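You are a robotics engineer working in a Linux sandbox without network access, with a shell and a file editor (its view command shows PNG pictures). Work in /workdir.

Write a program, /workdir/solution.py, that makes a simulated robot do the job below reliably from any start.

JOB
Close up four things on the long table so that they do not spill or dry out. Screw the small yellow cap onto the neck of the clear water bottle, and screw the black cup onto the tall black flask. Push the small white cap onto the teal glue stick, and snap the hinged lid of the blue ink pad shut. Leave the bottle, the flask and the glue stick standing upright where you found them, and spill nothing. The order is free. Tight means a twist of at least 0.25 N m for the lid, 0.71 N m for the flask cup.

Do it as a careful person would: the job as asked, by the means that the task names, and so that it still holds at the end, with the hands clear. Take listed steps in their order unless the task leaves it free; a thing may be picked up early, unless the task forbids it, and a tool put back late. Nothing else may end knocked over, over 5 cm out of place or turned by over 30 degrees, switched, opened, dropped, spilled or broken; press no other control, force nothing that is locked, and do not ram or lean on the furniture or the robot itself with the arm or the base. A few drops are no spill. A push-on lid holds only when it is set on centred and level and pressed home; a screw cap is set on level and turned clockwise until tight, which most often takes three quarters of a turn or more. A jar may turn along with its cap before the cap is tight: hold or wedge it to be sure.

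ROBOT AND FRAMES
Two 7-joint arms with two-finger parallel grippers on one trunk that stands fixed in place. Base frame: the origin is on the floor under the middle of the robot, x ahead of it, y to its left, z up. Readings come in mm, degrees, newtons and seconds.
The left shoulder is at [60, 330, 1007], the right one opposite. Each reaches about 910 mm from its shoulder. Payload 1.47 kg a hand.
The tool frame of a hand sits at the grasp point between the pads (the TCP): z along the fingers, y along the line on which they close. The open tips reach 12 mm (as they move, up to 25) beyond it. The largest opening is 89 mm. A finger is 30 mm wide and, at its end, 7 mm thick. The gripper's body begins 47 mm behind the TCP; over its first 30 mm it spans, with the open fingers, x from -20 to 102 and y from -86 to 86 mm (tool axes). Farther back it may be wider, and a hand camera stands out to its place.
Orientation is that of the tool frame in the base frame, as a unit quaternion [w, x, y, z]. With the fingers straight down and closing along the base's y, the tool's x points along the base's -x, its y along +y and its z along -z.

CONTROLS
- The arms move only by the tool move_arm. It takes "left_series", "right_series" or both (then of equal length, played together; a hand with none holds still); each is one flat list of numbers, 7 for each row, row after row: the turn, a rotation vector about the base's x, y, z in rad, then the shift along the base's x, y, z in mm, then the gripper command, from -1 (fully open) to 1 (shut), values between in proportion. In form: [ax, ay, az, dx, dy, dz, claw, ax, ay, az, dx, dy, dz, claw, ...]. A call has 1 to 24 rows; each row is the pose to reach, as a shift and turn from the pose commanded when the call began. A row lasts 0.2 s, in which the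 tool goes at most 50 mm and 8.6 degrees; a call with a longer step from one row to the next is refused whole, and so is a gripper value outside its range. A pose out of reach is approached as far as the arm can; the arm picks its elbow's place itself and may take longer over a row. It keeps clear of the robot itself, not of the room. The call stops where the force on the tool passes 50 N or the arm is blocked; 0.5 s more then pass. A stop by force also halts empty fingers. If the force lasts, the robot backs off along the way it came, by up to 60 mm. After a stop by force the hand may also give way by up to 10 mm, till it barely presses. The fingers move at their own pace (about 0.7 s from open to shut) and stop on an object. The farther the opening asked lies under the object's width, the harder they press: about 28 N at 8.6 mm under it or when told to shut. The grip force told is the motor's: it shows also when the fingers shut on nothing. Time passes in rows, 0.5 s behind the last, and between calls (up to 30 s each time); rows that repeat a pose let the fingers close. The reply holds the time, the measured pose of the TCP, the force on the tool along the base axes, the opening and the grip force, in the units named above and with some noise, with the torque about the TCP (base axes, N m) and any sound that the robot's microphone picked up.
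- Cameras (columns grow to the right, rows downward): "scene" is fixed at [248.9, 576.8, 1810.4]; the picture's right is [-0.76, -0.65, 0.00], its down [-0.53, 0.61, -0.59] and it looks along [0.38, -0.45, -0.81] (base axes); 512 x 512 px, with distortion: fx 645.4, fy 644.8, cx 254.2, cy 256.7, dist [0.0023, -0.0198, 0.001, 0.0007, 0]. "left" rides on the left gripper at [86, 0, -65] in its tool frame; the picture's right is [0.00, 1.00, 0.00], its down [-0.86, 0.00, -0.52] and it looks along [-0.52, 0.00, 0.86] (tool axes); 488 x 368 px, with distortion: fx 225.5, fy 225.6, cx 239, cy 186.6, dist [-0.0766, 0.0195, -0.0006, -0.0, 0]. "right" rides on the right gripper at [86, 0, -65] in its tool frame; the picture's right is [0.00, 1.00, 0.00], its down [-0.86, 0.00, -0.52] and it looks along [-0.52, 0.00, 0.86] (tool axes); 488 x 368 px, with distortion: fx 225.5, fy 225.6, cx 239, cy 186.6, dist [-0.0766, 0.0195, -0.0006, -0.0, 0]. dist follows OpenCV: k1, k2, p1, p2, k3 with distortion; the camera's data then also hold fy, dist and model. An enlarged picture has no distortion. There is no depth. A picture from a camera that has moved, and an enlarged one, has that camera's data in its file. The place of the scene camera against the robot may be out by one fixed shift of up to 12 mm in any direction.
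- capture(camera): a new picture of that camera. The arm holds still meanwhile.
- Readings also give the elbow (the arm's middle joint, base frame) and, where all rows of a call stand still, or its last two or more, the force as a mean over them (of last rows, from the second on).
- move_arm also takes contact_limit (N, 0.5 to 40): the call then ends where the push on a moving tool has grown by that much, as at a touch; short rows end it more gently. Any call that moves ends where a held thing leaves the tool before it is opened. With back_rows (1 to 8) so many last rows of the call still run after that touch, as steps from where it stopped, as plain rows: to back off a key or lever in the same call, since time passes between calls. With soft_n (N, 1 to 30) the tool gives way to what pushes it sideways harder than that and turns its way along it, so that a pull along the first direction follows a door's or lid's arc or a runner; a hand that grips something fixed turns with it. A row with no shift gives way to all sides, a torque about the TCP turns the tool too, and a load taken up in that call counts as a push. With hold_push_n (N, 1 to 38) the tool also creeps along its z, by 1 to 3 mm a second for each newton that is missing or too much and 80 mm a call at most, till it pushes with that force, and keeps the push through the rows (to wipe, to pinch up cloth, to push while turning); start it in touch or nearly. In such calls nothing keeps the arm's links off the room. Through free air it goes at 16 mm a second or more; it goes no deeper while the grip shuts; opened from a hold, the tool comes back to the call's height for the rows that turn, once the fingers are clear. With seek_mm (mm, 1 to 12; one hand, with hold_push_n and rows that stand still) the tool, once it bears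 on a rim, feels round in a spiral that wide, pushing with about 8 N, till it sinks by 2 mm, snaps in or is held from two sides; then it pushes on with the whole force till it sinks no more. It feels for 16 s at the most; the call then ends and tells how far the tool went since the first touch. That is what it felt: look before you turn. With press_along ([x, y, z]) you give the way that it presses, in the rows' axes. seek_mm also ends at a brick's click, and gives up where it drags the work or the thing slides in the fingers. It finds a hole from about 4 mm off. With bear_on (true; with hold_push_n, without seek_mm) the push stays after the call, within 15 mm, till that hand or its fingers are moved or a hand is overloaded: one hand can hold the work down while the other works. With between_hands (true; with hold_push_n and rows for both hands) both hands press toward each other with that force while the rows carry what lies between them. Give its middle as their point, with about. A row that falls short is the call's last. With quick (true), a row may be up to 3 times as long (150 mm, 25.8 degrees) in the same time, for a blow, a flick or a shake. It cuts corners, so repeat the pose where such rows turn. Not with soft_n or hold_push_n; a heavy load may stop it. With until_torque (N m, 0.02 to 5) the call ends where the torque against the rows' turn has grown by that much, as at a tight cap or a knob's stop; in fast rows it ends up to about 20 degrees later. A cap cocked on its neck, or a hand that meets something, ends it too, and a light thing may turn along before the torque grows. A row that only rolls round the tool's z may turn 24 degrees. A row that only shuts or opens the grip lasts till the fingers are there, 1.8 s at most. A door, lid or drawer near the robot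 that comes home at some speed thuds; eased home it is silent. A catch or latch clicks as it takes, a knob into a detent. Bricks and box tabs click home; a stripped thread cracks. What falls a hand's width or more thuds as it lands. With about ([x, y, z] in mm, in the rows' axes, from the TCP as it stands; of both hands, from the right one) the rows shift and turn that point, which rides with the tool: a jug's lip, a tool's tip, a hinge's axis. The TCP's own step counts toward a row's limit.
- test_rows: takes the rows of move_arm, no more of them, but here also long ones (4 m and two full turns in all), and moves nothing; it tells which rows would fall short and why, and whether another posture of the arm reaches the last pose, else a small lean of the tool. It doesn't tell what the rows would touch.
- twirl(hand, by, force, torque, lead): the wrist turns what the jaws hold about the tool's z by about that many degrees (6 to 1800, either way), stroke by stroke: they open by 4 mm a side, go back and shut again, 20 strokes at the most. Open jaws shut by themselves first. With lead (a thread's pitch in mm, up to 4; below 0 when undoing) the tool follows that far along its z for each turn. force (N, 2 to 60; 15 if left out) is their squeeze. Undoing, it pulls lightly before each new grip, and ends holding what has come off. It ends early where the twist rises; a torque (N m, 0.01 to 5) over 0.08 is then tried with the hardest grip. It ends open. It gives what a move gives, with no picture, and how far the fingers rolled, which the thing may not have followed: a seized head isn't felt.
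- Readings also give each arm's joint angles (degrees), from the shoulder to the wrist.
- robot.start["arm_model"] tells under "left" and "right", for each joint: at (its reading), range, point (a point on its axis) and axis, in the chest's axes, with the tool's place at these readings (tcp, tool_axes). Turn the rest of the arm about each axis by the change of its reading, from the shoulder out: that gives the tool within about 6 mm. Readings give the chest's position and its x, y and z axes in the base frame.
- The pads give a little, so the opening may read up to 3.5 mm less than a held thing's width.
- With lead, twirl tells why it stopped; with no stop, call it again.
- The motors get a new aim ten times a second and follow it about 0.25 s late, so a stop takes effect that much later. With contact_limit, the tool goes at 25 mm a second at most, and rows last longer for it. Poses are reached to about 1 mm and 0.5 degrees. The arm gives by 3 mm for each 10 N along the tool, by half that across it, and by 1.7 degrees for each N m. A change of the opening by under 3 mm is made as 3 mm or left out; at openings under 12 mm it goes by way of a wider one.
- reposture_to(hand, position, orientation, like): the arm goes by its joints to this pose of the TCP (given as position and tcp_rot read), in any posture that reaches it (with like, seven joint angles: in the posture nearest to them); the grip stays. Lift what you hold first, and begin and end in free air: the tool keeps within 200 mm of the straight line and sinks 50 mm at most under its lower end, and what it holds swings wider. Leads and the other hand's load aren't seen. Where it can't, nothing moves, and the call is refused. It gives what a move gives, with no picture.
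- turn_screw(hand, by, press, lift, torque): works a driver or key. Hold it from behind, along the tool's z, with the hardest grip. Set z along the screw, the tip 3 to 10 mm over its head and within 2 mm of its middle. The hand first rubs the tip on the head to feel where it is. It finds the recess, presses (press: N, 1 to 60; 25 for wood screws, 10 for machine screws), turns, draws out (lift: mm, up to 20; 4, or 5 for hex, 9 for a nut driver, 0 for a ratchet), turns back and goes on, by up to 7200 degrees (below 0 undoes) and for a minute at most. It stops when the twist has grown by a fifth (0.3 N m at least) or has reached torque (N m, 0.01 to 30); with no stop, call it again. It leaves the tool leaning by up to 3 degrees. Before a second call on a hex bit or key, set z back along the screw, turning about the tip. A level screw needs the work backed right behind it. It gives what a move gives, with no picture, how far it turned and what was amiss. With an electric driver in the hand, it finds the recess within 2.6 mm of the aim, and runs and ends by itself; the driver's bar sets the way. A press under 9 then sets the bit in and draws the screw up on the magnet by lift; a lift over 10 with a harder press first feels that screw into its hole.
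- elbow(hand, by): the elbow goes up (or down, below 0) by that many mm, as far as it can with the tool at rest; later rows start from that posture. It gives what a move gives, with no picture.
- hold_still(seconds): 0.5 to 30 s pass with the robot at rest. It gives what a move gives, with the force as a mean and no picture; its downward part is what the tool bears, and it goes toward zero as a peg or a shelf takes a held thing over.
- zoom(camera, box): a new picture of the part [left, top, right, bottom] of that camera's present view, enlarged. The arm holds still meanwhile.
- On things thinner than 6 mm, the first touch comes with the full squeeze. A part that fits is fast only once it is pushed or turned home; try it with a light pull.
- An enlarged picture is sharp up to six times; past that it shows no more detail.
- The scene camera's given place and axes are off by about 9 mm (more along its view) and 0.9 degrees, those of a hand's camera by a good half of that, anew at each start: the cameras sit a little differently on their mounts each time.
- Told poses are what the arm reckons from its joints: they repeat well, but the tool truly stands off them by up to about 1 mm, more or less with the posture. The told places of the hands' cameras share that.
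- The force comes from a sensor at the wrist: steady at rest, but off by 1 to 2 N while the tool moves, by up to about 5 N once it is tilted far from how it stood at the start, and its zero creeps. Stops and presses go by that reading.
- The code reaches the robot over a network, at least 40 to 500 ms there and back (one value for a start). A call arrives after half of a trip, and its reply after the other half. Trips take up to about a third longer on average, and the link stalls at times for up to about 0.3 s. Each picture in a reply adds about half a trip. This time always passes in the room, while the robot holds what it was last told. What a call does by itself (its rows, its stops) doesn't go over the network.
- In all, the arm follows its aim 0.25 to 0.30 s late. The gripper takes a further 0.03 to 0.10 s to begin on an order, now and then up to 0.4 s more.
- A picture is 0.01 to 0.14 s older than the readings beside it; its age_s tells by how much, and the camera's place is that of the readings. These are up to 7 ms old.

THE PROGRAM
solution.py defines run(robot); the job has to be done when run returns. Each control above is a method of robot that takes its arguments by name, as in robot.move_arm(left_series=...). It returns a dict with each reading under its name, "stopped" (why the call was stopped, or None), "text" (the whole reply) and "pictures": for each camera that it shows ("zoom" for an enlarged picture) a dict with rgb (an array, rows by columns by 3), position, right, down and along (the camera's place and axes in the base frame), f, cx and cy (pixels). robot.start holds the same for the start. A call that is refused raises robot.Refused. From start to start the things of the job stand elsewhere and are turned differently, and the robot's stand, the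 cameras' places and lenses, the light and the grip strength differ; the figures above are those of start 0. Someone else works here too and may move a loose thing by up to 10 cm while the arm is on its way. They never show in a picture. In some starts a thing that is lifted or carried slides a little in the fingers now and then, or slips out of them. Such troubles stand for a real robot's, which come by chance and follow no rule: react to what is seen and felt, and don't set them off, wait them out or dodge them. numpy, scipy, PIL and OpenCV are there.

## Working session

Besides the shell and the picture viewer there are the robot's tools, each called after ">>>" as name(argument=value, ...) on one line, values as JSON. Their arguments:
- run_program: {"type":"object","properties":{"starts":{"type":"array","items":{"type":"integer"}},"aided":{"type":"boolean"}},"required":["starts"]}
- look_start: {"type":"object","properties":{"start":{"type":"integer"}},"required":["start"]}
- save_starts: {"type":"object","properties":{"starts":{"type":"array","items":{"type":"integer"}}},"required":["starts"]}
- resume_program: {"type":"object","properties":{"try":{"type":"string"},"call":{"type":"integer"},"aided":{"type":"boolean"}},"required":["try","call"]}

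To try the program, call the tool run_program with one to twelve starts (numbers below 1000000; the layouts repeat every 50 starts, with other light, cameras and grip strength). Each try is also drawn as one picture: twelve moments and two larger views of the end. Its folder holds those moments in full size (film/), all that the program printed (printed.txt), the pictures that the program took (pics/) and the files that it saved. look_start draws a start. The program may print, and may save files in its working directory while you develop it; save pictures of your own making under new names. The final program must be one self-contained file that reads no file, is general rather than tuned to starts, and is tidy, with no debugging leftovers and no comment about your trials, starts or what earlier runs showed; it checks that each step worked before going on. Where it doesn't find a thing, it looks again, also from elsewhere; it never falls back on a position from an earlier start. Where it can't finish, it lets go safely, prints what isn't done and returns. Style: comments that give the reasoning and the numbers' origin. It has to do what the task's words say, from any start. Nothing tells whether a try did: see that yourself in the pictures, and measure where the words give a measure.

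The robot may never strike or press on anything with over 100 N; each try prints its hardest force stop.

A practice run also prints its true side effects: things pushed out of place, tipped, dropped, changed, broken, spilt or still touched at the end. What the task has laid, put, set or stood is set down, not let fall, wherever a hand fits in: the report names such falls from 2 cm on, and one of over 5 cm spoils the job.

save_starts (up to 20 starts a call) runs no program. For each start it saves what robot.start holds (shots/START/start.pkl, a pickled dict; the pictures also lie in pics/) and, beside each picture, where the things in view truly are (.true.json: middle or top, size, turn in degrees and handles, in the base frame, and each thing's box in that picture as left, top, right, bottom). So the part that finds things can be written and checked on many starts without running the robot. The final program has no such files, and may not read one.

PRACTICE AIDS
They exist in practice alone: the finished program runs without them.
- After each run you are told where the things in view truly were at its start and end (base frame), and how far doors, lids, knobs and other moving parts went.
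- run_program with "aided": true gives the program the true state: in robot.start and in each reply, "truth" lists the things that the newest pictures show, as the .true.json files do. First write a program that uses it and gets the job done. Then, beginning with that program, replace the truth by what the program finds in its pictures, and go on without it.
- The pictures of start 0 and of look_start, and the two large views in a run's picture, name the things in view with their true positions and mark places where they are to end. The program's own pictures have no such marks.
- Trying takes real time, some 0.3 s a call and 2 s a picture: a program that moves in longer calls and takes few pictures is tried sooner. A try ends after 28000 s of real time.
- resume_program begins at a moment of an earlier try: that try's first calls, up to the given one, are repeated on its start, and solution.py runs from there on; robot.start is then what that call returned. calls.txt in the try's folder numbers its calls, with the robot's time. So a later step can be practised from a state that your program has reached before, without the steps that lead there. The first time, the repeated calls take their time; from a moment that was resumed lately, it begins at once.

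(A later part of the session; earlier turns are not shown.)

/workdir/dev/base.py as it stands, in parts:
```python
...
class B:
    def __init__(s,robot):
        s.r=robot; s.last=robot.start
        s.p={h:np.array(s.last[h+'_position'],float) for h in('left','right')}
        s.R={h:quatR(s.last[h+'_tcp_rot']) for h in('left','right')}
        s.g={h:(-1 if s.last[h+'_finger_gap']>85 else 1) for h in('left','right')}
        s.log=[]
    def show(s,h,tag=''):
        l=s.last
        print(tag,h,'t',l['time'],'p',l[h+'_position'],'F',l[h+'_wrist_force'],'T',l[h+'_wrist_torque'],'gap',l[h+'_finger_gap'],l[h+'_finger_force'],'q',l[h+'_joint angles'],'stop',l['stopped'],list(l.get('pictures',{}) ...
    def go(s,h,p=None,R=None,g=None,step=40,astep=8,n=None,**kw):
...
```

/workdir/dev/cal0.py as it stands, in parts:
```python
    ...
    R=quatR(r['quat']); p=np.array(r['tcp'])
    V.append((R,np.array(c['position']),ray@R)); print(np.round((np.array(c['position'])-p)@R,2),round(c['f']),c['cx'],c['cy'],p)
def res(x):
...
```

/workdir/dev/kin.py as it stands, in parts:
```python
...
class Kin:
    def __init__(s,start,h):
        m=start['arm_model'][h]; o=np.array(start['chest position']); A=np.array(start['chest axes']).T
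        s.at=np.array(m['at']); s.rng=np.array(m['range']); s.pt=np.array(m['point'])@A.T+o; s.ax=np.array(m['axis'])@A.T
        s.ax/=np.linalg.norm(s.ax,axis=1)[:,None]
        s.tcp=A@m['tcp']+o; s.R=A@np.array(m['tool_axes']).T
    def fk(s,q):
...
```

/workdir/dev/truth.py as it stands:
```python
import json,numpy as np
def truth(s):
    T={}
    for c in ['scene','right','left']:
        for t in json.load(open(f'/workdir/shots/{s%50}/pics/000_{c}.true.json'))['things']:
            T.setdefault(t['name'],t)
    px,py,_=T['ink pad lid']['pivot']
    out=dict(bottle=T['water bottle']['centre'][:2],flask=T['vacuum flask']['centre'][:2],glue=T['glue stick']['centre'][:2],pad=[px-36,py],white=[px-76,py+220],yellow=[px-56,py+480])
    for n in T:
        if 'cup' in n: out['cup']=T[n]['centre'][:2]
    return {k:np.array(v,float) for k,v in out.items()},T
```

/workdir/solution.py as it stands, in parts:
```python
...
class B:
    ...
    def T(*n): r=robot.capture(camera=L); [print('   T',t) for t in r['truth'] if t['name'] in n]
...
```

```bash
cd /workdir; cat > dev/p1_see.py <<'E'
"""Close up the bottle, the flask, the glue stick and the ink pad."""
import itertools
from collections import namedtuple

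import cv2
import numpy as np
from scipy.optimize import least_squares
from scipy.spatial import ConvexHull
from scipy.spatial.transform import Rotation

HANDS = ("left", "right")
UP = np.array([0.0, 0.0, 1.0])
TABLE = 720.0
CAMERA_AT = np.array([86.0, 0.0, -65.0])
CAMERA_AXES = np.array([[0, 1, 0], [-0.8558, 0, -0.5173], [-0.5173, 0, 0.8558]]).T
NODES = np.linspace(0, 1, 12)

OUTLINES = {
    "yellow": [("foot", 15.4, 0.3), ("side", 15.4, 1, 11), ("top", 14.0, 11.3, 1.5)],
    "white": [("foot", 12.5, 0), ("side", 12.5, 1, 27), ("top", 11.5, 28, 1.0), ("foot", 12, 28.5)],
    "cup": [("foot", 36, 0), ("side", 35.5, 3, 56), ("top", 27.5, 58, 8.0)],
    "glue": [("foot", 12.5, 0), ("side", 12.5, 2, 66), ("top", 8.8, 89, 0), ("foot", 8.8, 83)],
    "bottle": [("side", 32, 15, 130), ("foot", 32, 55), ("foot", 32, 115), ("top", 15.3, 201, 0), ("foot", 15.3, 196)],
    "flask": [("foot", 38, 1), ("side", 38, 4, 190), ("side", 28.3, 200, 250), ("top", 28, 253, 0), ("foot", 28, 253)],
}
COLOURS = {
    "yellow": [("yellow", 0, 13), ("yellow", 8, 13)],
    "white": [("white", 0, 29), ("white", 6, 29)],
    "cup": [("dark", 0, 66), ("dark", 20, 66), ("dark", -20, 66), ("dark", 36, 20), ("dark", 36, 40)],
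    "glue": [("teal", 12, 15), ("teal", 12, 35), ("teal", 12, 55)],
    "bottle": [("green", 32, 62), ("green", 32, 68), ("white", 32, 100), ("yellow", 15, 199)],
    "flask": [("dark", 38, 20), ("dark", 38, 70), ("dark", 38, 120), ("dark", 38, 170), ("dark", 28, 225)],
}


def turn(vector):
    return Rotation.from_rotvec(np.radians(vector)).as_matrix()


def unit(v):
    return v / np.maximum(np.linalg.norm(v, axis=-1, keepdims=True), 1e-9)


def ramp(value, low, high):
    return np.clip((value - low) / (high - low), 0, 1)


def lines(ends):
    ends = np.array(ends, float)
    return ends[:, :1] + NODES[:, None] * (ends[:, 1:] - ends[:, :1])


def round_outline(parts, eye):
    far, bearing = np.hypot(eye[:, :1], eye[:, 1:2]), np.arctan2(eye[:, 1:2], eye[:, :1])
    curves = []
    for kind, radius, height, *more in parts:
        graze = np.arccos(np.minimum(radius / far, 1))
        for sign in (1, -1):
            if kind == "side":
                angle, r, h = graze, radius, height + NODES * (more[0] - height) * (graze > 0.4)
            elif kind == "foot":
                angle, r, h = graze * NODES, radius, height
            else:
                angle = graze + (np.pi - graze) * NODES
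                slope = np.arctan2(radius - far * np.cos(angle), eye[:, 2:] - height)
                r, h = radius + more[0] * np.cos(slope), height + more[0] * np.sin(slope)
            angle = bearing + sign * angle + 0 * NODES
            curves.append(np.stack([r * np.cos(angle), r * np.sin(angle), h + 0 * angle], -1))
    return np.stack(curves, 1)


class View:
    def __init__(self, picture, mount):
        self.picture = picture
        told = np.array([picture["right"], picture["down"], picture["along"]]).T
        self.tool = Rotation.from_matrix(told @ CAMERA_AXES.T).as_matrix()
        self.tcp = picture["position"] - self.tool @ CAMERA_AT
        self.eye = self.tcp + self.tool @ mount[0]
        self.axes = self.tool @ mount[1]
        self.maps = {}

    def pixels(self, points):
        p = self.picture
        local = ((points - self.eye) @ self.axes).astype(np.float32)
        depth = np.maximum(local[..., 2], 20)
        x, y = local[..., 0] / depth, local[..., 1] / depth
        if "dist" in p:
            k1, k2, p1, p2, k3 = map(float, p["dist"])
            r = x * x + y * y
            s = 1 + r * (k1 + r * (k2 + r * k3))
            x, y = (x * s + 2 * p1 * x * y + p2 * (r + 2 * x * x),
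                    y * s + 2 * p2 * x * y + p1 * (r + 2 * y * y))
        return np.stack([p["cx"] + p["f"] * x, p["cy"] + p.get("fy", p["f"]) * y], -1)

    def read(self, image, pixels):
        flat = np.clip(pixels, -9, 9999).astype(np.float32).reshape(len(pixels), -1, 2)
        return cv2.remap(image, flat, None, cv2.INTER_LINEAR).reshape(pixels.shape[:-1] + image.shape[2:])

    def colour(self, name):
        if name not in self.maps:
            rgb = cv2.GaussianBlur(self.picture["rgb"].astype(np.float32), (0, 0), 0.7)
            r, g, b = np.moveaxis(rgb / (rgb.sum(2, keepdims=True) + 15), 2, 0)
            light = rgb.mean(2) / np.median(rgb)
            self.maps.update(
                yellow=ramp(g - b, 0.06, 0.16) * ramp(r - g, 0.16, 0.1),
                teal=ramp(g - r, 0.08, 0.18) * ramp(abs(g - b), 0.14, 0.08),
                blue=ramp(b - g, 0.06, 0.13),
                green=ramp(g - r, 0.03, 0.1) * ramp(g - b, 0, 0.04),
                white=ramp(light, 1.3, 2.0) * ramp(abs(r - b), 0.12, 0.07),
                dark=ramp(light, 1.5, 1.0) * ramp(b - r, -0.03, 0.01) * ramp(b - g, 0.12, 0.07))
        return self.maps[name]

    def edges(self, weights, blur):
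        if (weights, blur) not in self.maps:
            lab = cv2.cvtColor(self.picture["rgb"].astype(np.float32) / 255, cv2.COLOR_RGB2Lab)
            lab = cv2.GaussianBlur(lab * np.float32(weights), (0, 0), blur)
            gx, gy = (cv2.Scharr(lab, -1, *order, scale=blur / 32) for order in ((1, 0), (0, 1)))
            tensor = np.dstack([(gx * gx).sum(2), (gx * gy).sum(2), (gy * gy).sum(2)])
            size = 2 * int(2 * blur + 1) + 1
            strongest = cv2.dilate(np.sqrt(tensor[..., 0] + tensor[..., 2]), np.ones((size, size)))
            self.maps[weights, blur] = tensor / (strongest[..., None] + 0.7) ** 2
        return self.maps[weights, blur]

    def match(self, curves, blur, weights=(1, 2, 2)):
        at = self.pixels(curves)
        tx, ty = np.moveaxis(np.gradient(at, axis=-2), -1, 0)
        xx, xy, yy = np.moveaxis(self.read(self.edges(weights, blur), at), -1, 0)
        across = np.sqrt(np.maximum(xx * ty * ty - 2 * xy * tx * ty + yy * tx * tx, 0))
        along = np.sqrt(np.maximum(xx * tx * tx + 2 * xy * tx * ty + yy * ty * ty, 0))
        return (across - along).sum((1, 2)) / (np.hypot(tx, ty).sum((1, 2)) + 1e-6)


def climb(score, centre, span, samples=3000):
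    random = np.random.default_rng(0)
    span = np.array(span, float)
    trials = centre + span * random.uniform(-1, 1, (samples, len(span)))
    for stage in range(11):
        values = score(trials, 2.0 if stage < 3 else 0.9)
        best = trials[np.argsort(-values)[:20 if stage < 3 else 6]]
        steps = span * 0.08 * 0.68 ** stage * random.normal(size=(300, len(span)))
        trials = np.vstack([best, best[random.integers(len(best), size=300)] + steps])
    return best[0], values.max()


FINGER = [((16, 50.5, -28), (16, 50.5, 5)), ((16, 46, 7.45), (16, 49.7, 7.45)),
          ((-11, 44.4, 9.7), (9, 44.4, 9.7)), ((-15.7, 44.4, -24), (-15.7, 44.4, 5))]
FINGERS = lines(np.concatenate([FINGER, np.multiply(FINGER, (1, -1, 1))]))


def fit_fingers(views):
    def score(trials, blur):
        points = (FINGERS - CAMERA_AT - trials[:, None, None, :3]) @ turn(trials[:, 3:])[:, None] + CAMERA_AT
        return np.mean([v.match(v.tcp + points @ v.tool.T, blur) for v in views], 0)
    return climb(score, np.zeros(6), [15, 12, 18, 0, 0, 1.5], 20000)


PAD_BASE = [((-36, -55, 0), (-36, 55, 0)), ((-36, -55, 9), (34, -55, 9)), ((-36, 55, 9), (34, 55, 9))]
PAD_LID = [((38, -55, 14), (48, -55, 80)), ((38, 55, 14), (48, 55, 80)), ((49, -53, 82), (49, 53, 82))]


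def likeness(name, places, view):
    feet = np.c_[places[:, :2], np.full(len(places), TABLE)]
    toward = unit((view.eye - feet) * (1, 1, 0))
    if name == "pad":
        spots = [("blue", feet + (x, y, z)) for x, z in ((-25, 11), (20, 11), (42, 60)) for y in (-42, 42)]
    else:
        spots = [(colour, feet + r * toward + h * UP) for colour, r, h in COLOURS[name]]
    return np.mean([view.read(view.colour(colour), view.pixels(p)) for colour, p in spots], 0)


def fit(name, places, view, blur):
    feet = np.c_[places[:, :2], np.full(len(places), TABLE)]
    curves = lines(PAD_BASE + PAD_LID) if name == "pad" else round_outline(OUTLINES[name], view.eye - feet)
    return view.match(feet[:, None, None] + curves, blur)


def search(name, views):
    grid = np.mgrid[220:960:6.0, -620:720:6.0].reshape(2, -1).T
    colours = np.array([likeness(name, grid, v) for v in views])
    keep = np.argsort(-colours.sum(0))[:4000 if name in ("cup", "flask") else 600]
    grid = grid[keep]
    each = np.array([fit(name, grid, v, 1.2) for v in views]) * (0.2 + 0.8 * colours[:, keep])
    return grid, each
E
cat > dev/t_srch.py <<'E'
import sys,pickle,time; sys.path.insert(0,'dev')
from p1_see import *
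from truth import truth
M=pickle.load(open('dev/mounts.pkl','rb'))
for name in sys.argv[1:]:
    out=[];t0=time.time()
    for s in range(50):
        st=pickle.load(open(f'shots/{s}/start.pkl','rb')); T,raw=truth(s)
        V=[View(st['pictures'][h],M[s,h]) for h in HANDS]
        g,e=search(name,V); sc=e.sum(0)
        if name=='cup':
            sc=sc*(np.linalg.norm(g-T['flask'],axis=1)>60); i=sc.argmax(); d=np.linalg.norm(g-g[i],axis=1); out.append(f'{s}:{(g[i]-T["pad"]).astype(int).tolist()} {sc[i]:.2f}/{sc[d>30].max():.2f}'); continue
        d=np.linalg.norm(g-T[name],axis=1); a=sc[d<15].max() if (d<15).any() else 0; b=sc[d>30].max()
        out.append((a,b,s,d[sc.argmax()]))
    if name=='cup': print(' '.join(out)); continue
    o=np.array(out); print(name,'true',np.percentile(o[:,0],[0,10,50]).round(2),'false',np.percentile(o[:,1],[50,90,100]).round(2),'err',np.median(o[:,3]).round(1),'bad',[(int(s),round(a,2),round(b,2)) for a,b,s,_ in o.tolist() if a<1.2*b],round(time.time()-t0))
E
python dev/t_srch.py yellow white glue pad bottle flask cup
```

```text
yellow true [0.55 0.73 1.16] false [0.23 0.34 0.44] err 4.5 bad [] 7
white true [0.   0.59 0.92] false [0.32 0.4  0.5 ] err 4.0 bad [(4, 0.0, 0.28), (16, 0.09, 0.27), (45, 0.41, 0.35)] 7
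glue true [0.   0.49 0.94] false [0.34 0.44 0.49] err 5.2 bad [(3, 0.45, 0.4), (17, 0.0, 0.07), (22, 0.49, 0.45), (23, 0.01, 0.09), (32, 0.0, 0.05)] 8
pad true [0.6  0.7  1.08] false [0.28 0.34 0.38] err 4.5 bad [] 8
bottle true [0.   0.15 0.3 ] false [0.13 0.16 0.28] err 5.2 bad [(1, 0.0, 0.12), (22, 0.2, 0.18), (28, 0.15, 0.13), (32, 0.12, 0.12), (42, 0.0, 0.13), (43, 0.13, 0.28)] 9
flask true [0.   0.29 0.44] false [0.3  0.36 0.46] err 6.7 bad [(0, 0.26, 0.35), (1, 0.42, 0.36), (4, 0.34, 0.28), (6, 0.44, 0.44), (8, 0.33, 0.32), (13, 0.0, 0.23), (14, 0.39, 0.33), (16, 0.27, 0.23), (20, 0.27, 0.3), (31, 0.39, 0.37), (33, 0.54, 0.46), (39, 0.36, 0.32), (45, 0.29, 0.29), (46, 0.29, 0.32), (47, 0.34, 0.32)] 18
0:[-36, -346] 0.44/0.25 1:[0, -290] 0.49/0.36 2:[268, -260] 0.44/0.44 3:[-84, -288] 1.07/0.36 4:[-40, -342] 0.40/0.25 5:[-96, -286] 0.59/0.36 6:[-40, -352] 0.88/0.34 7:[-48, -358] 0.84/0.44 8:[-34, -248] 0.52/0.28 9:[-40, -258] 0.51/0.40 10:[-48, -344] 0.48/0.27 11:[-40, -232] 0.53/0.33 12:[-46, -346] 0.91/0.32 13:[122, 372] 0.25/0.17 14:[-76, -292] 0.40/0.32 15:[-46, -356] 0.98/0.41 16:[364, 264] 0.29/0.23 17:[-70, -290] 0.98/0.38 18:[-66, -286] 0.53/0.27 19:[0, -294] 0.66/0.31 20:[-82, -290] 0.36/0.25 21:[-14, -294] 0.50/0.35 22:[-16, -294] 0.77/0.34 23:[-46, -258] 0.47/0.26 24:[216, -306] 0.30/0.27 25:[-46, -356] 0.86/0.41 26:[-42, -332] 0.92/0.35 27:[-40, -232] 1.10/0.34 28:[-34, -322] 0.77/0.35 29:[-40, -346] 0.66/0.29 30:[-40, -360] 0.54/0.34 31:[-4, -290] 0.68/0.34 32:[-46, -338] 0.77/0.34 33:[-40, -242] 0.92/0.38 34:[-40, -362] 0.75/0.35 35:[-36, -334] 0.49/0.32 36:[-84, -292] 0.51/0.30 37:[-46, -234] 0.86/0.27 38:[-36, -362] 0.50/0.33 39:[-78, -284] 0.70/0.37 40:[-88, -288] 0.58/0.40 41:[-42, -248] 0.59/0.32 42:[-44, -242] 0.58/0.29 43:[-34, -364] 0.50/0.30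 44:[-42, -260] 0.46/0.29 45:[-42, -266] 0.51/0.29 46:[-44, -338] 0.49/0.35 47:[-42, -250] 0.51/0.36 48:[-42, -266] 0.60/0.41 49:[-40, -376] 1.03/0.32
```

```bash
cd /workdir; python - <<'E'
s=open('dev/p1_see.py').read()
s=s[:s.index("PAD_BASE =")]
open('dev/p1_see.py','w').write(s)
E
cat >> dev/p1_see.py <<'E'
def fit_floor(pictures, mount):
    sift = cv2.SIFT_create(1500, contrastThreshold=0.02)
    found = [sift.detectAndCompute(cv2.normalize(cv2.cvtColor(p["rgb"], cv2.COLOR_RGB2GRAY), None, 0, 255,
                                                 cv2.NORM_MINMAX), None) for p in pictures]
    if min(len(keys) for keys, _ in found) < 20:
        return np.zeros(3)
    pairs = [(a.queryIdx, a.trainIdx) for a, b in cv2.BFMatcher().knnMatch(found[0][1], found[1][1], k=2)
             if a.distance < 0.8 * b.distance]
    if len(pairs) < 20:
        return np.zeros(3)
    rays = []
    for p, (keys, _), chosen in zip(pictures, found, zip(*pairs)):
        lens = np.array([[p["f"], 0, p["cx"]], [0, p["fy"], p["cy"]], [0, 0, 1]])
        pixels = np.array([[keys[i].pt] for i in chosen]) - 0.25
        rays.append(np.c_[cv2.undistortPoints(pixels, lens, np.array(p["dist"], float))[:, 0], np.ones(len(chosen))])

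    def misses(lean):
        spots = []
        for p, ray in zip(pictures, rays):
            view = View(p, (mount[0], turn([*lean, 0]) @ mount[1]))
            ray = ray @ view.axes.T
            spots.append(view.eye[:2] - ray[:, :2] * view.eye[2] / np.minimum(ray[:, 2:], -0.1))
        return spots[0] - spots[1]

    on_floor = np.linalg.norm(misses([0, 0]), axis=1) < 45
    if on_floor.sum() < 20:
        return np.zeros(3)
    best = least_squares(lambda lean: misses(lean)[on_floor].ravel(), [0.0, 0.0], loss="cauchy", f_scale=2.5)
    return np.r_[best.x, 0]


PAD_BASE = [((-36, -55, 0), (-36, 55, 0)), ((-36, -55, 9), (34, -55, 9)), ((-36, 55, 9), (34, 55, 9))]
PAD_OUTLINES = {
    "pad": lines(PAD_BASE + [((38, -55, 14), (48, -55, 80)), ((38, 55, 14), (48, 55, 80)),
                             ((49, -53, 82), (49, 53, 82))]),
    "shut pad": lines([((-36, -53, 12), (-36, 53, 12)), ((36, -53, 17), (36, 53, 17)),
                       ((-34, -55, 15), (34, -55, 15)), ((-34, 55, 15), (34, 55, 15))]),
}


def on_table(place, height=0.0):
    place = np.asarray(place, float)
    return np.concatenate([place[..., :2], np.full(place.shape[:-1] + (1,), TABLE + height)], -1)


def likeness(shape, places, view):
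    feet = on_table(places)
    toward = unit((view.eye - feet) * (1, 1, 0))
    if shape in PAD_OUTLINES:
        spots = [("blue", feet + (x, y, 12)) for x in (-22, 22) for y in (-40, 40)]
    else:
        spots = [(colour, feet + r * toward + h * UP) for colour, r, h in COLOURS[shape]]
    return np.mean([view.read(view.colour(colour), view.pixels(p)) for colour, p in spots], 0)


def outline(shape, places, view):
    feet = on_table(places)
    if shape in PAD_OUTLINES:
        curves = PAD_OUTLINES[shape] @ turn(-places[:, 2:] * UP)[:, None]
    else:
        curves = round_outline(OUTLINES[shape], view.eye - feet)
    return feet[:, None, None] + curves


def search(shape, views, taken, last):
    grid = np.mgrid[200:960:6.0, -620:720:6.0, 0:1].reshape(3, -1).T
    for place, radius in taken:
        grid = grid[np.linalg.norm(grid[:, :2] - place[:2], axis=1) > radius]

    def colours(places):
        return np.array([likeness(shape, places, v) for v in views])

    def each(places, blur=1.2):
        edges = np.array([v.match(outline(shape, places, v), blur) for v in views])
        return edges * (0.2 + 0.8 * colours(places))

    grid = grid[np.argsort(-colours(grid).sum(0))[:4000 if "cup" in shape or "flask" in shape else 800]]
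    scores = each(grid).sum(0)
    if last is not None:
        away = np.linalg.norm(grid[:, :2] - last[:2], axis=1)
        scores *= 1 + 0.25 * (away < 12) + 0.25 * (away < 120)
    near = grid[scores.argmax()] + np.mgrid[-6:7:2, -6:7:2, 0:1].reshape(3, -1).T
    scores = each(near)
    best = scores.sum(0).argmax()
    return near[best], np.sort(scores[:, best])[-2:].mean()
E
cat > dev/p2_move.py <<'E'


class Trouble(Exception):
    """A step did not go as it should."""


OPEN = 88.7
HIGH = 1090.0


def orientation(pose):
    angles = np.asarray(pose, float)[..., 3:] * (1, -1, 1)
    return Rotation.from_euler("ZYZ", angles, degrees=True).as_matrix() * (1, -1, -1)


def shifted(pose, shift):
    return pose + np.r_[shift, 0, 0, 0]


def backed(pose, distance):
    return shifted(pose, -distance * orientation(pose)[:, 2])


def between(a, b, step, turn_step):
    count = max(np.linalg.norm((b - a)[:3]) / step, np.abs((b - a)[3:]).sum() / turn_step)
    return np.linspace(a, b, int(count) + 2)[1:]


def fingertip(gap):
    return np.sqrt(55 ** 2 - (gap / 2 - 8.9) ** 2) - 30


def hand_balls(gap):
    tip, side = fingertip(gap), gap / 2
    half = [(x, side + 3.5, tip - z, 5) for x in (-11, 0, 11) for z in (4, 14, 24, 34)]
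    half += [(0, side + 13, tip - 46, 17), (0, side + 26, tip - 62, 17), (0, side / 2 + 30, -75, 19),
             (0, 20, -67, 20), (0, 18, -110, 39)]
    middle = [(0, 0, -150, 48), (0, 0, -195, 48), (0, 0, -245, 55), (-50, 0, -105, 30),
              (86, 0, -65, 23), (55, 0, -95, 22)]
    return np.concatenate([half, np.multiply(half, (1, -1, 1, 1)), middle])


def place_balls(balls, poses):
    centres = poses[:, None, :3] + balls[:, :3] @ np.swapaxes(orientation(poses), 1, 2)
    return np.c_[centres.reshape(-1, 3), np.tile(balls[:, 3], len(poses))]


def room(balls, posts):
    x, y, radius, low, high = posts.T
    beside = np.hypot(balls[:, :1] - x, balls[:, 1:2] - y) - radius
    over = np.maximum(balls[:, 2:3] - high, low - balls[:, 2:3])
    return (np.hypot(np.maximum(beside, 0), np.maximum(over, 0)) - balls[:, 3:]).min()


def clearance(chain, balls, posts):
    poses = np.concatenate([chain[:1]] + [between(a, b, 12, 12) for a, b in zip(chain, chain[1:])])
    return room(place_balls(balls, poses), posts)


class Arm:
    def __init__(self, robot, hand):
        self.robot, self.hand = robot, hand
        self.side = 1 if hand == "left" else -1
        model = robot.start["arm_model"][hand]
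        chest, axes = np.array(robot.start["chest position"]), np.array(robot.start["chest axes"])
        self.zero, self.limits = np.array(model["at"]), np.array(model["range"])
        self.pivots, self.hinges = chest + model["point"] @ axes, unit(model["axis"] @ axes)
        self.tool = chest + model["tcp"] @ axes, (model["tool_axes"] @ axes).T
        self.shoulder = self.pivots[0]
        self.mount = CAMERA_AT, CAMERA_AXES
        self.sag, self.claw, self.load, self.exit = np.zeros(3), -1.0, None, []
        self.read(robot.start)
        self.angles = np.array([np.degrees(np.arctan2(self.axes[1, 0], self.axes[0, 0])), 0, 0])

    def forward(self, joints):
        spin, shift, pivots, hinges = np.eye(3), np.zeros(3), [], []
        for step, pivot, hinge in zip(turn(self.hinges * (joints - self.zero)[:, None]), self.pivots, self.hinges):
            pivots.append(spin @ pivot + shift)
            hinges.append(spin @ hinge)
            shift, spin = shift + spin @ (pivot - step @ pivot), spin @ step
        return spin @ self.tool[0] + shift, spin @ self.tool[1], np.array(pivots), np.array(hinges)

    def inverse(self, pose, joints):
        goal = orientation(pose)
        for _ in range(50):
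            tcp, axes, pivots, hinges = self.forward(joints)
            error = np.r_[(pose[:3] - tcp) / 300, Rotation.from_matrix(goal @ axes.T).as_rotvec()]
            size = np.linalg.norm(error)
            if size < 2e-3:
                return joints
            jacobian = np.r_[np.cross(hinges, tcp - pivots).T / 300, hinges.T]
            step = jacobian.T @ np.linalg.solve(jacobian @ jacobian.T + 0.003 * np.eye(6), error * min(1, 0.4 / size))
            joints = np.clip(joints + np.degrees(step), self.limits[:, 0] + 8, self.limits[:, 1] - 8)
        return None

    def bearing(self, point):
        return np.degrees(np.arctan2(point[1] - self.shoulder[1], point[0] - self.shoulder[0]))

    def stretch(self, pose):
        along = orientation(pose)[:, 2]
        reach = pose[:3] - 247 * along - self.shoulder
        return np.hypot(reach @ along, np.linalg.norm(np.cross(reach, along)) - 76)

    def above(self, pose, level=HIGH):
        pose = np.r_[pose[:2], max(pose[2], level), pose[3:]]
        inward = unit((self.shoulder - pose[:3]) * (1, 1, 0))
        for _ in range(30):
            if self.stretch(pose) < 625:
                break
            pose = shifted(pose, 10 * inward)
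        return pose

    def postures(self, chain):
        swing = -self.side * self.bearing(chain[0])
        wrists = [(0, 60, 0)] if abs(chain[0][5]) < 135 else [(150 * s, 35, 0) for s in (-self.side, self.side)]
        for wrist in wrists:
            found = [np.array([swing, 10, 0, 100, *wrist], float)]
            for pose in chain:
                found.append(self.inverse(pose, found[-1]))
                if found[-1] is None:
                    break
            else:
                return found[1:]
        return None

    def forearm(self, joints):
        _, _, pivots, hinges = self.forward(joints)
        back = hinges[4] * np.sign(hinges[4] @ (pivots[3] - pivots[4]))
        return np.array([[*(pivots[4] + d * back), 58] for d in range(0, 341, 56)])

    def read(self, reply):
        def get(key):
            return np.array(reply[f"{self.hand}_{key}"], float)

        self.reply = reply
        self.at = get("position") + self.sag
        self.axes = Rotation.from_quat(np.roll(get("tcp_rot"), -1)).as_matrix()
        self.force, self.twist = get("wrist_force"), get("wrist_torque")[2]
        self.gap, self.joints = get("finger_gap"), get("joint angles")

    @property
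    def pose(self):
        return np.r_[self.at, self.angles]

    def series(self, rows):
        return {f"{self.hand}_series": [float(v) for row in rows for v in (*row, self.claw)]}

    def rows(self, poses):
        spins = Rotation.from_matrix(orientation(poses) @ self.axes.T).as_rotvec()
        return list(np.c_[spins, poses[:, :3] - self.at])

    def play(self, rows, **options):
        self.read(self.robot.move_arm(**self.series(rows + rows[-1:] * 2), **options))
        return self.reply["stopped"]

    def follow(self, poses, **options):
        for first in range(0, len(poses), 22):
            part = poses[first:first + 22]
            passed = np.concatenate([between(a, b, 1e9, 0.25) for a, b in zip([self.pose, *part], part)])
            stopped = self.play(self.rows(part), **options)
            self.angles = passed[(orientation(passed) * self.axes).sum((1, 2)).argmax(), 3:]
            if stopped:
                return stopped
        return None

    def move(self, goal, step=35, **options):
        return self.follow(between(self.pose, goal, step, 7), **options)

    def go(self, goal, step=35, within=3.0, **options):
        for _ in range(3):
            stopped = self.move(goal, step, **options)
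            if stopped:
                raise Trouble(stopped)
            miss = np.linalg.norm(self.at - goal[:3]) + np.abs(self.angles - goal[3:]).sum() / 2
            if miss < within:
                break
        if miss > within + 3:
            raise Trouble(f"the {self.hand} arm fell short by {miss:.0f} mm")

    def check(self, chain):
        poses = np.concatenate([between(a, b, 1e9, 90) for a, b in zip([self.pose, *chain], chain)])
        text = self.robot.test_rows(**self.series(self.rows(poses[:24])))["text"]
        if "fall short" in text:
            raise Trouble(text)

    def swing(self, pose, joints):
        self.read(self.robot.reposture_to(
            hand=self.hand, position=pose[:3].tolist(), like=joints.tolist(),
            orientation=np.roll(Rotation.from_matrix(orientation(pose)).as_quat(), 1).tolist()))
        if self.reply["stopped"] or np.linalg.norm(self.at - pose[:3]) > 10:
            raise Trouble(f"the {self.hand} arm did not get there: {self.reply['stopped']}")
        self.angles = pose[3:].copy()

    def grip(self, gap):
        self.claw = float(np.clip(1 - 2 * gap / OPEN, -1, 1))
        self.play([np.zeros(6)])

    def nudge(self, shift):
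        return self.play([np.r_[0, 0, 0, shift]])

    def view(self, points=None):
        if points is None:
            picture = self.robot.capture(camera=self.hand)["pictures"][self.hand]
        else:
            wide = self.robot.start["pictures"][self.hand]
            now = dict(wide, position=self.at + self.axes @ CAMERA_AT,
                       **dict(zip(("right", "down", "along"), (self.axes @ CAMERA_AXES).T)))
            pixels = View(now, self.mount).pixels(points.reshape(-1, 3))
            size = np.array(wide["rgb"].shape[1::-1])
            half = size * np.clip((np.ptp(pixels, axis=0) / size).max(), 1 / 6, 1) / 2
            middle = np.clip((pixels.min(0) + pixels.max(0)) / 2, half, size - half)
            box = [int(round(v)) for v in (*(middle - half), *(middle + half))]
            picture = self.robot.zoom(camera=self.hand, box=box)["pictures"]["zoom"]
        view = View(picture, self.mount)
        self.sag, self.at = self.sag + view.tcp - self.at, view.tcp
        return view

    def calibrate(self):
        pictures = [self.robot.start["pictures"][self.hand]]
        self.go(self.pose + (0, 0, 0, 70 * -self.side * np.sign(self.joints[6]), 0, 0))
        pictures.append(self.view().picture)
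        tips = self.view(self.at + (FINGERS * (1, 1.25, 1)) @ self.axes.T).picture
        lean = np.zeros(3)
        for pictures_used in (pictures, [tips]):
            found, quality = fit_fingers([View(p, self.mount) for p in pictures_used], lean)
        return pictures
E
echo
```

```text
(no output)
```

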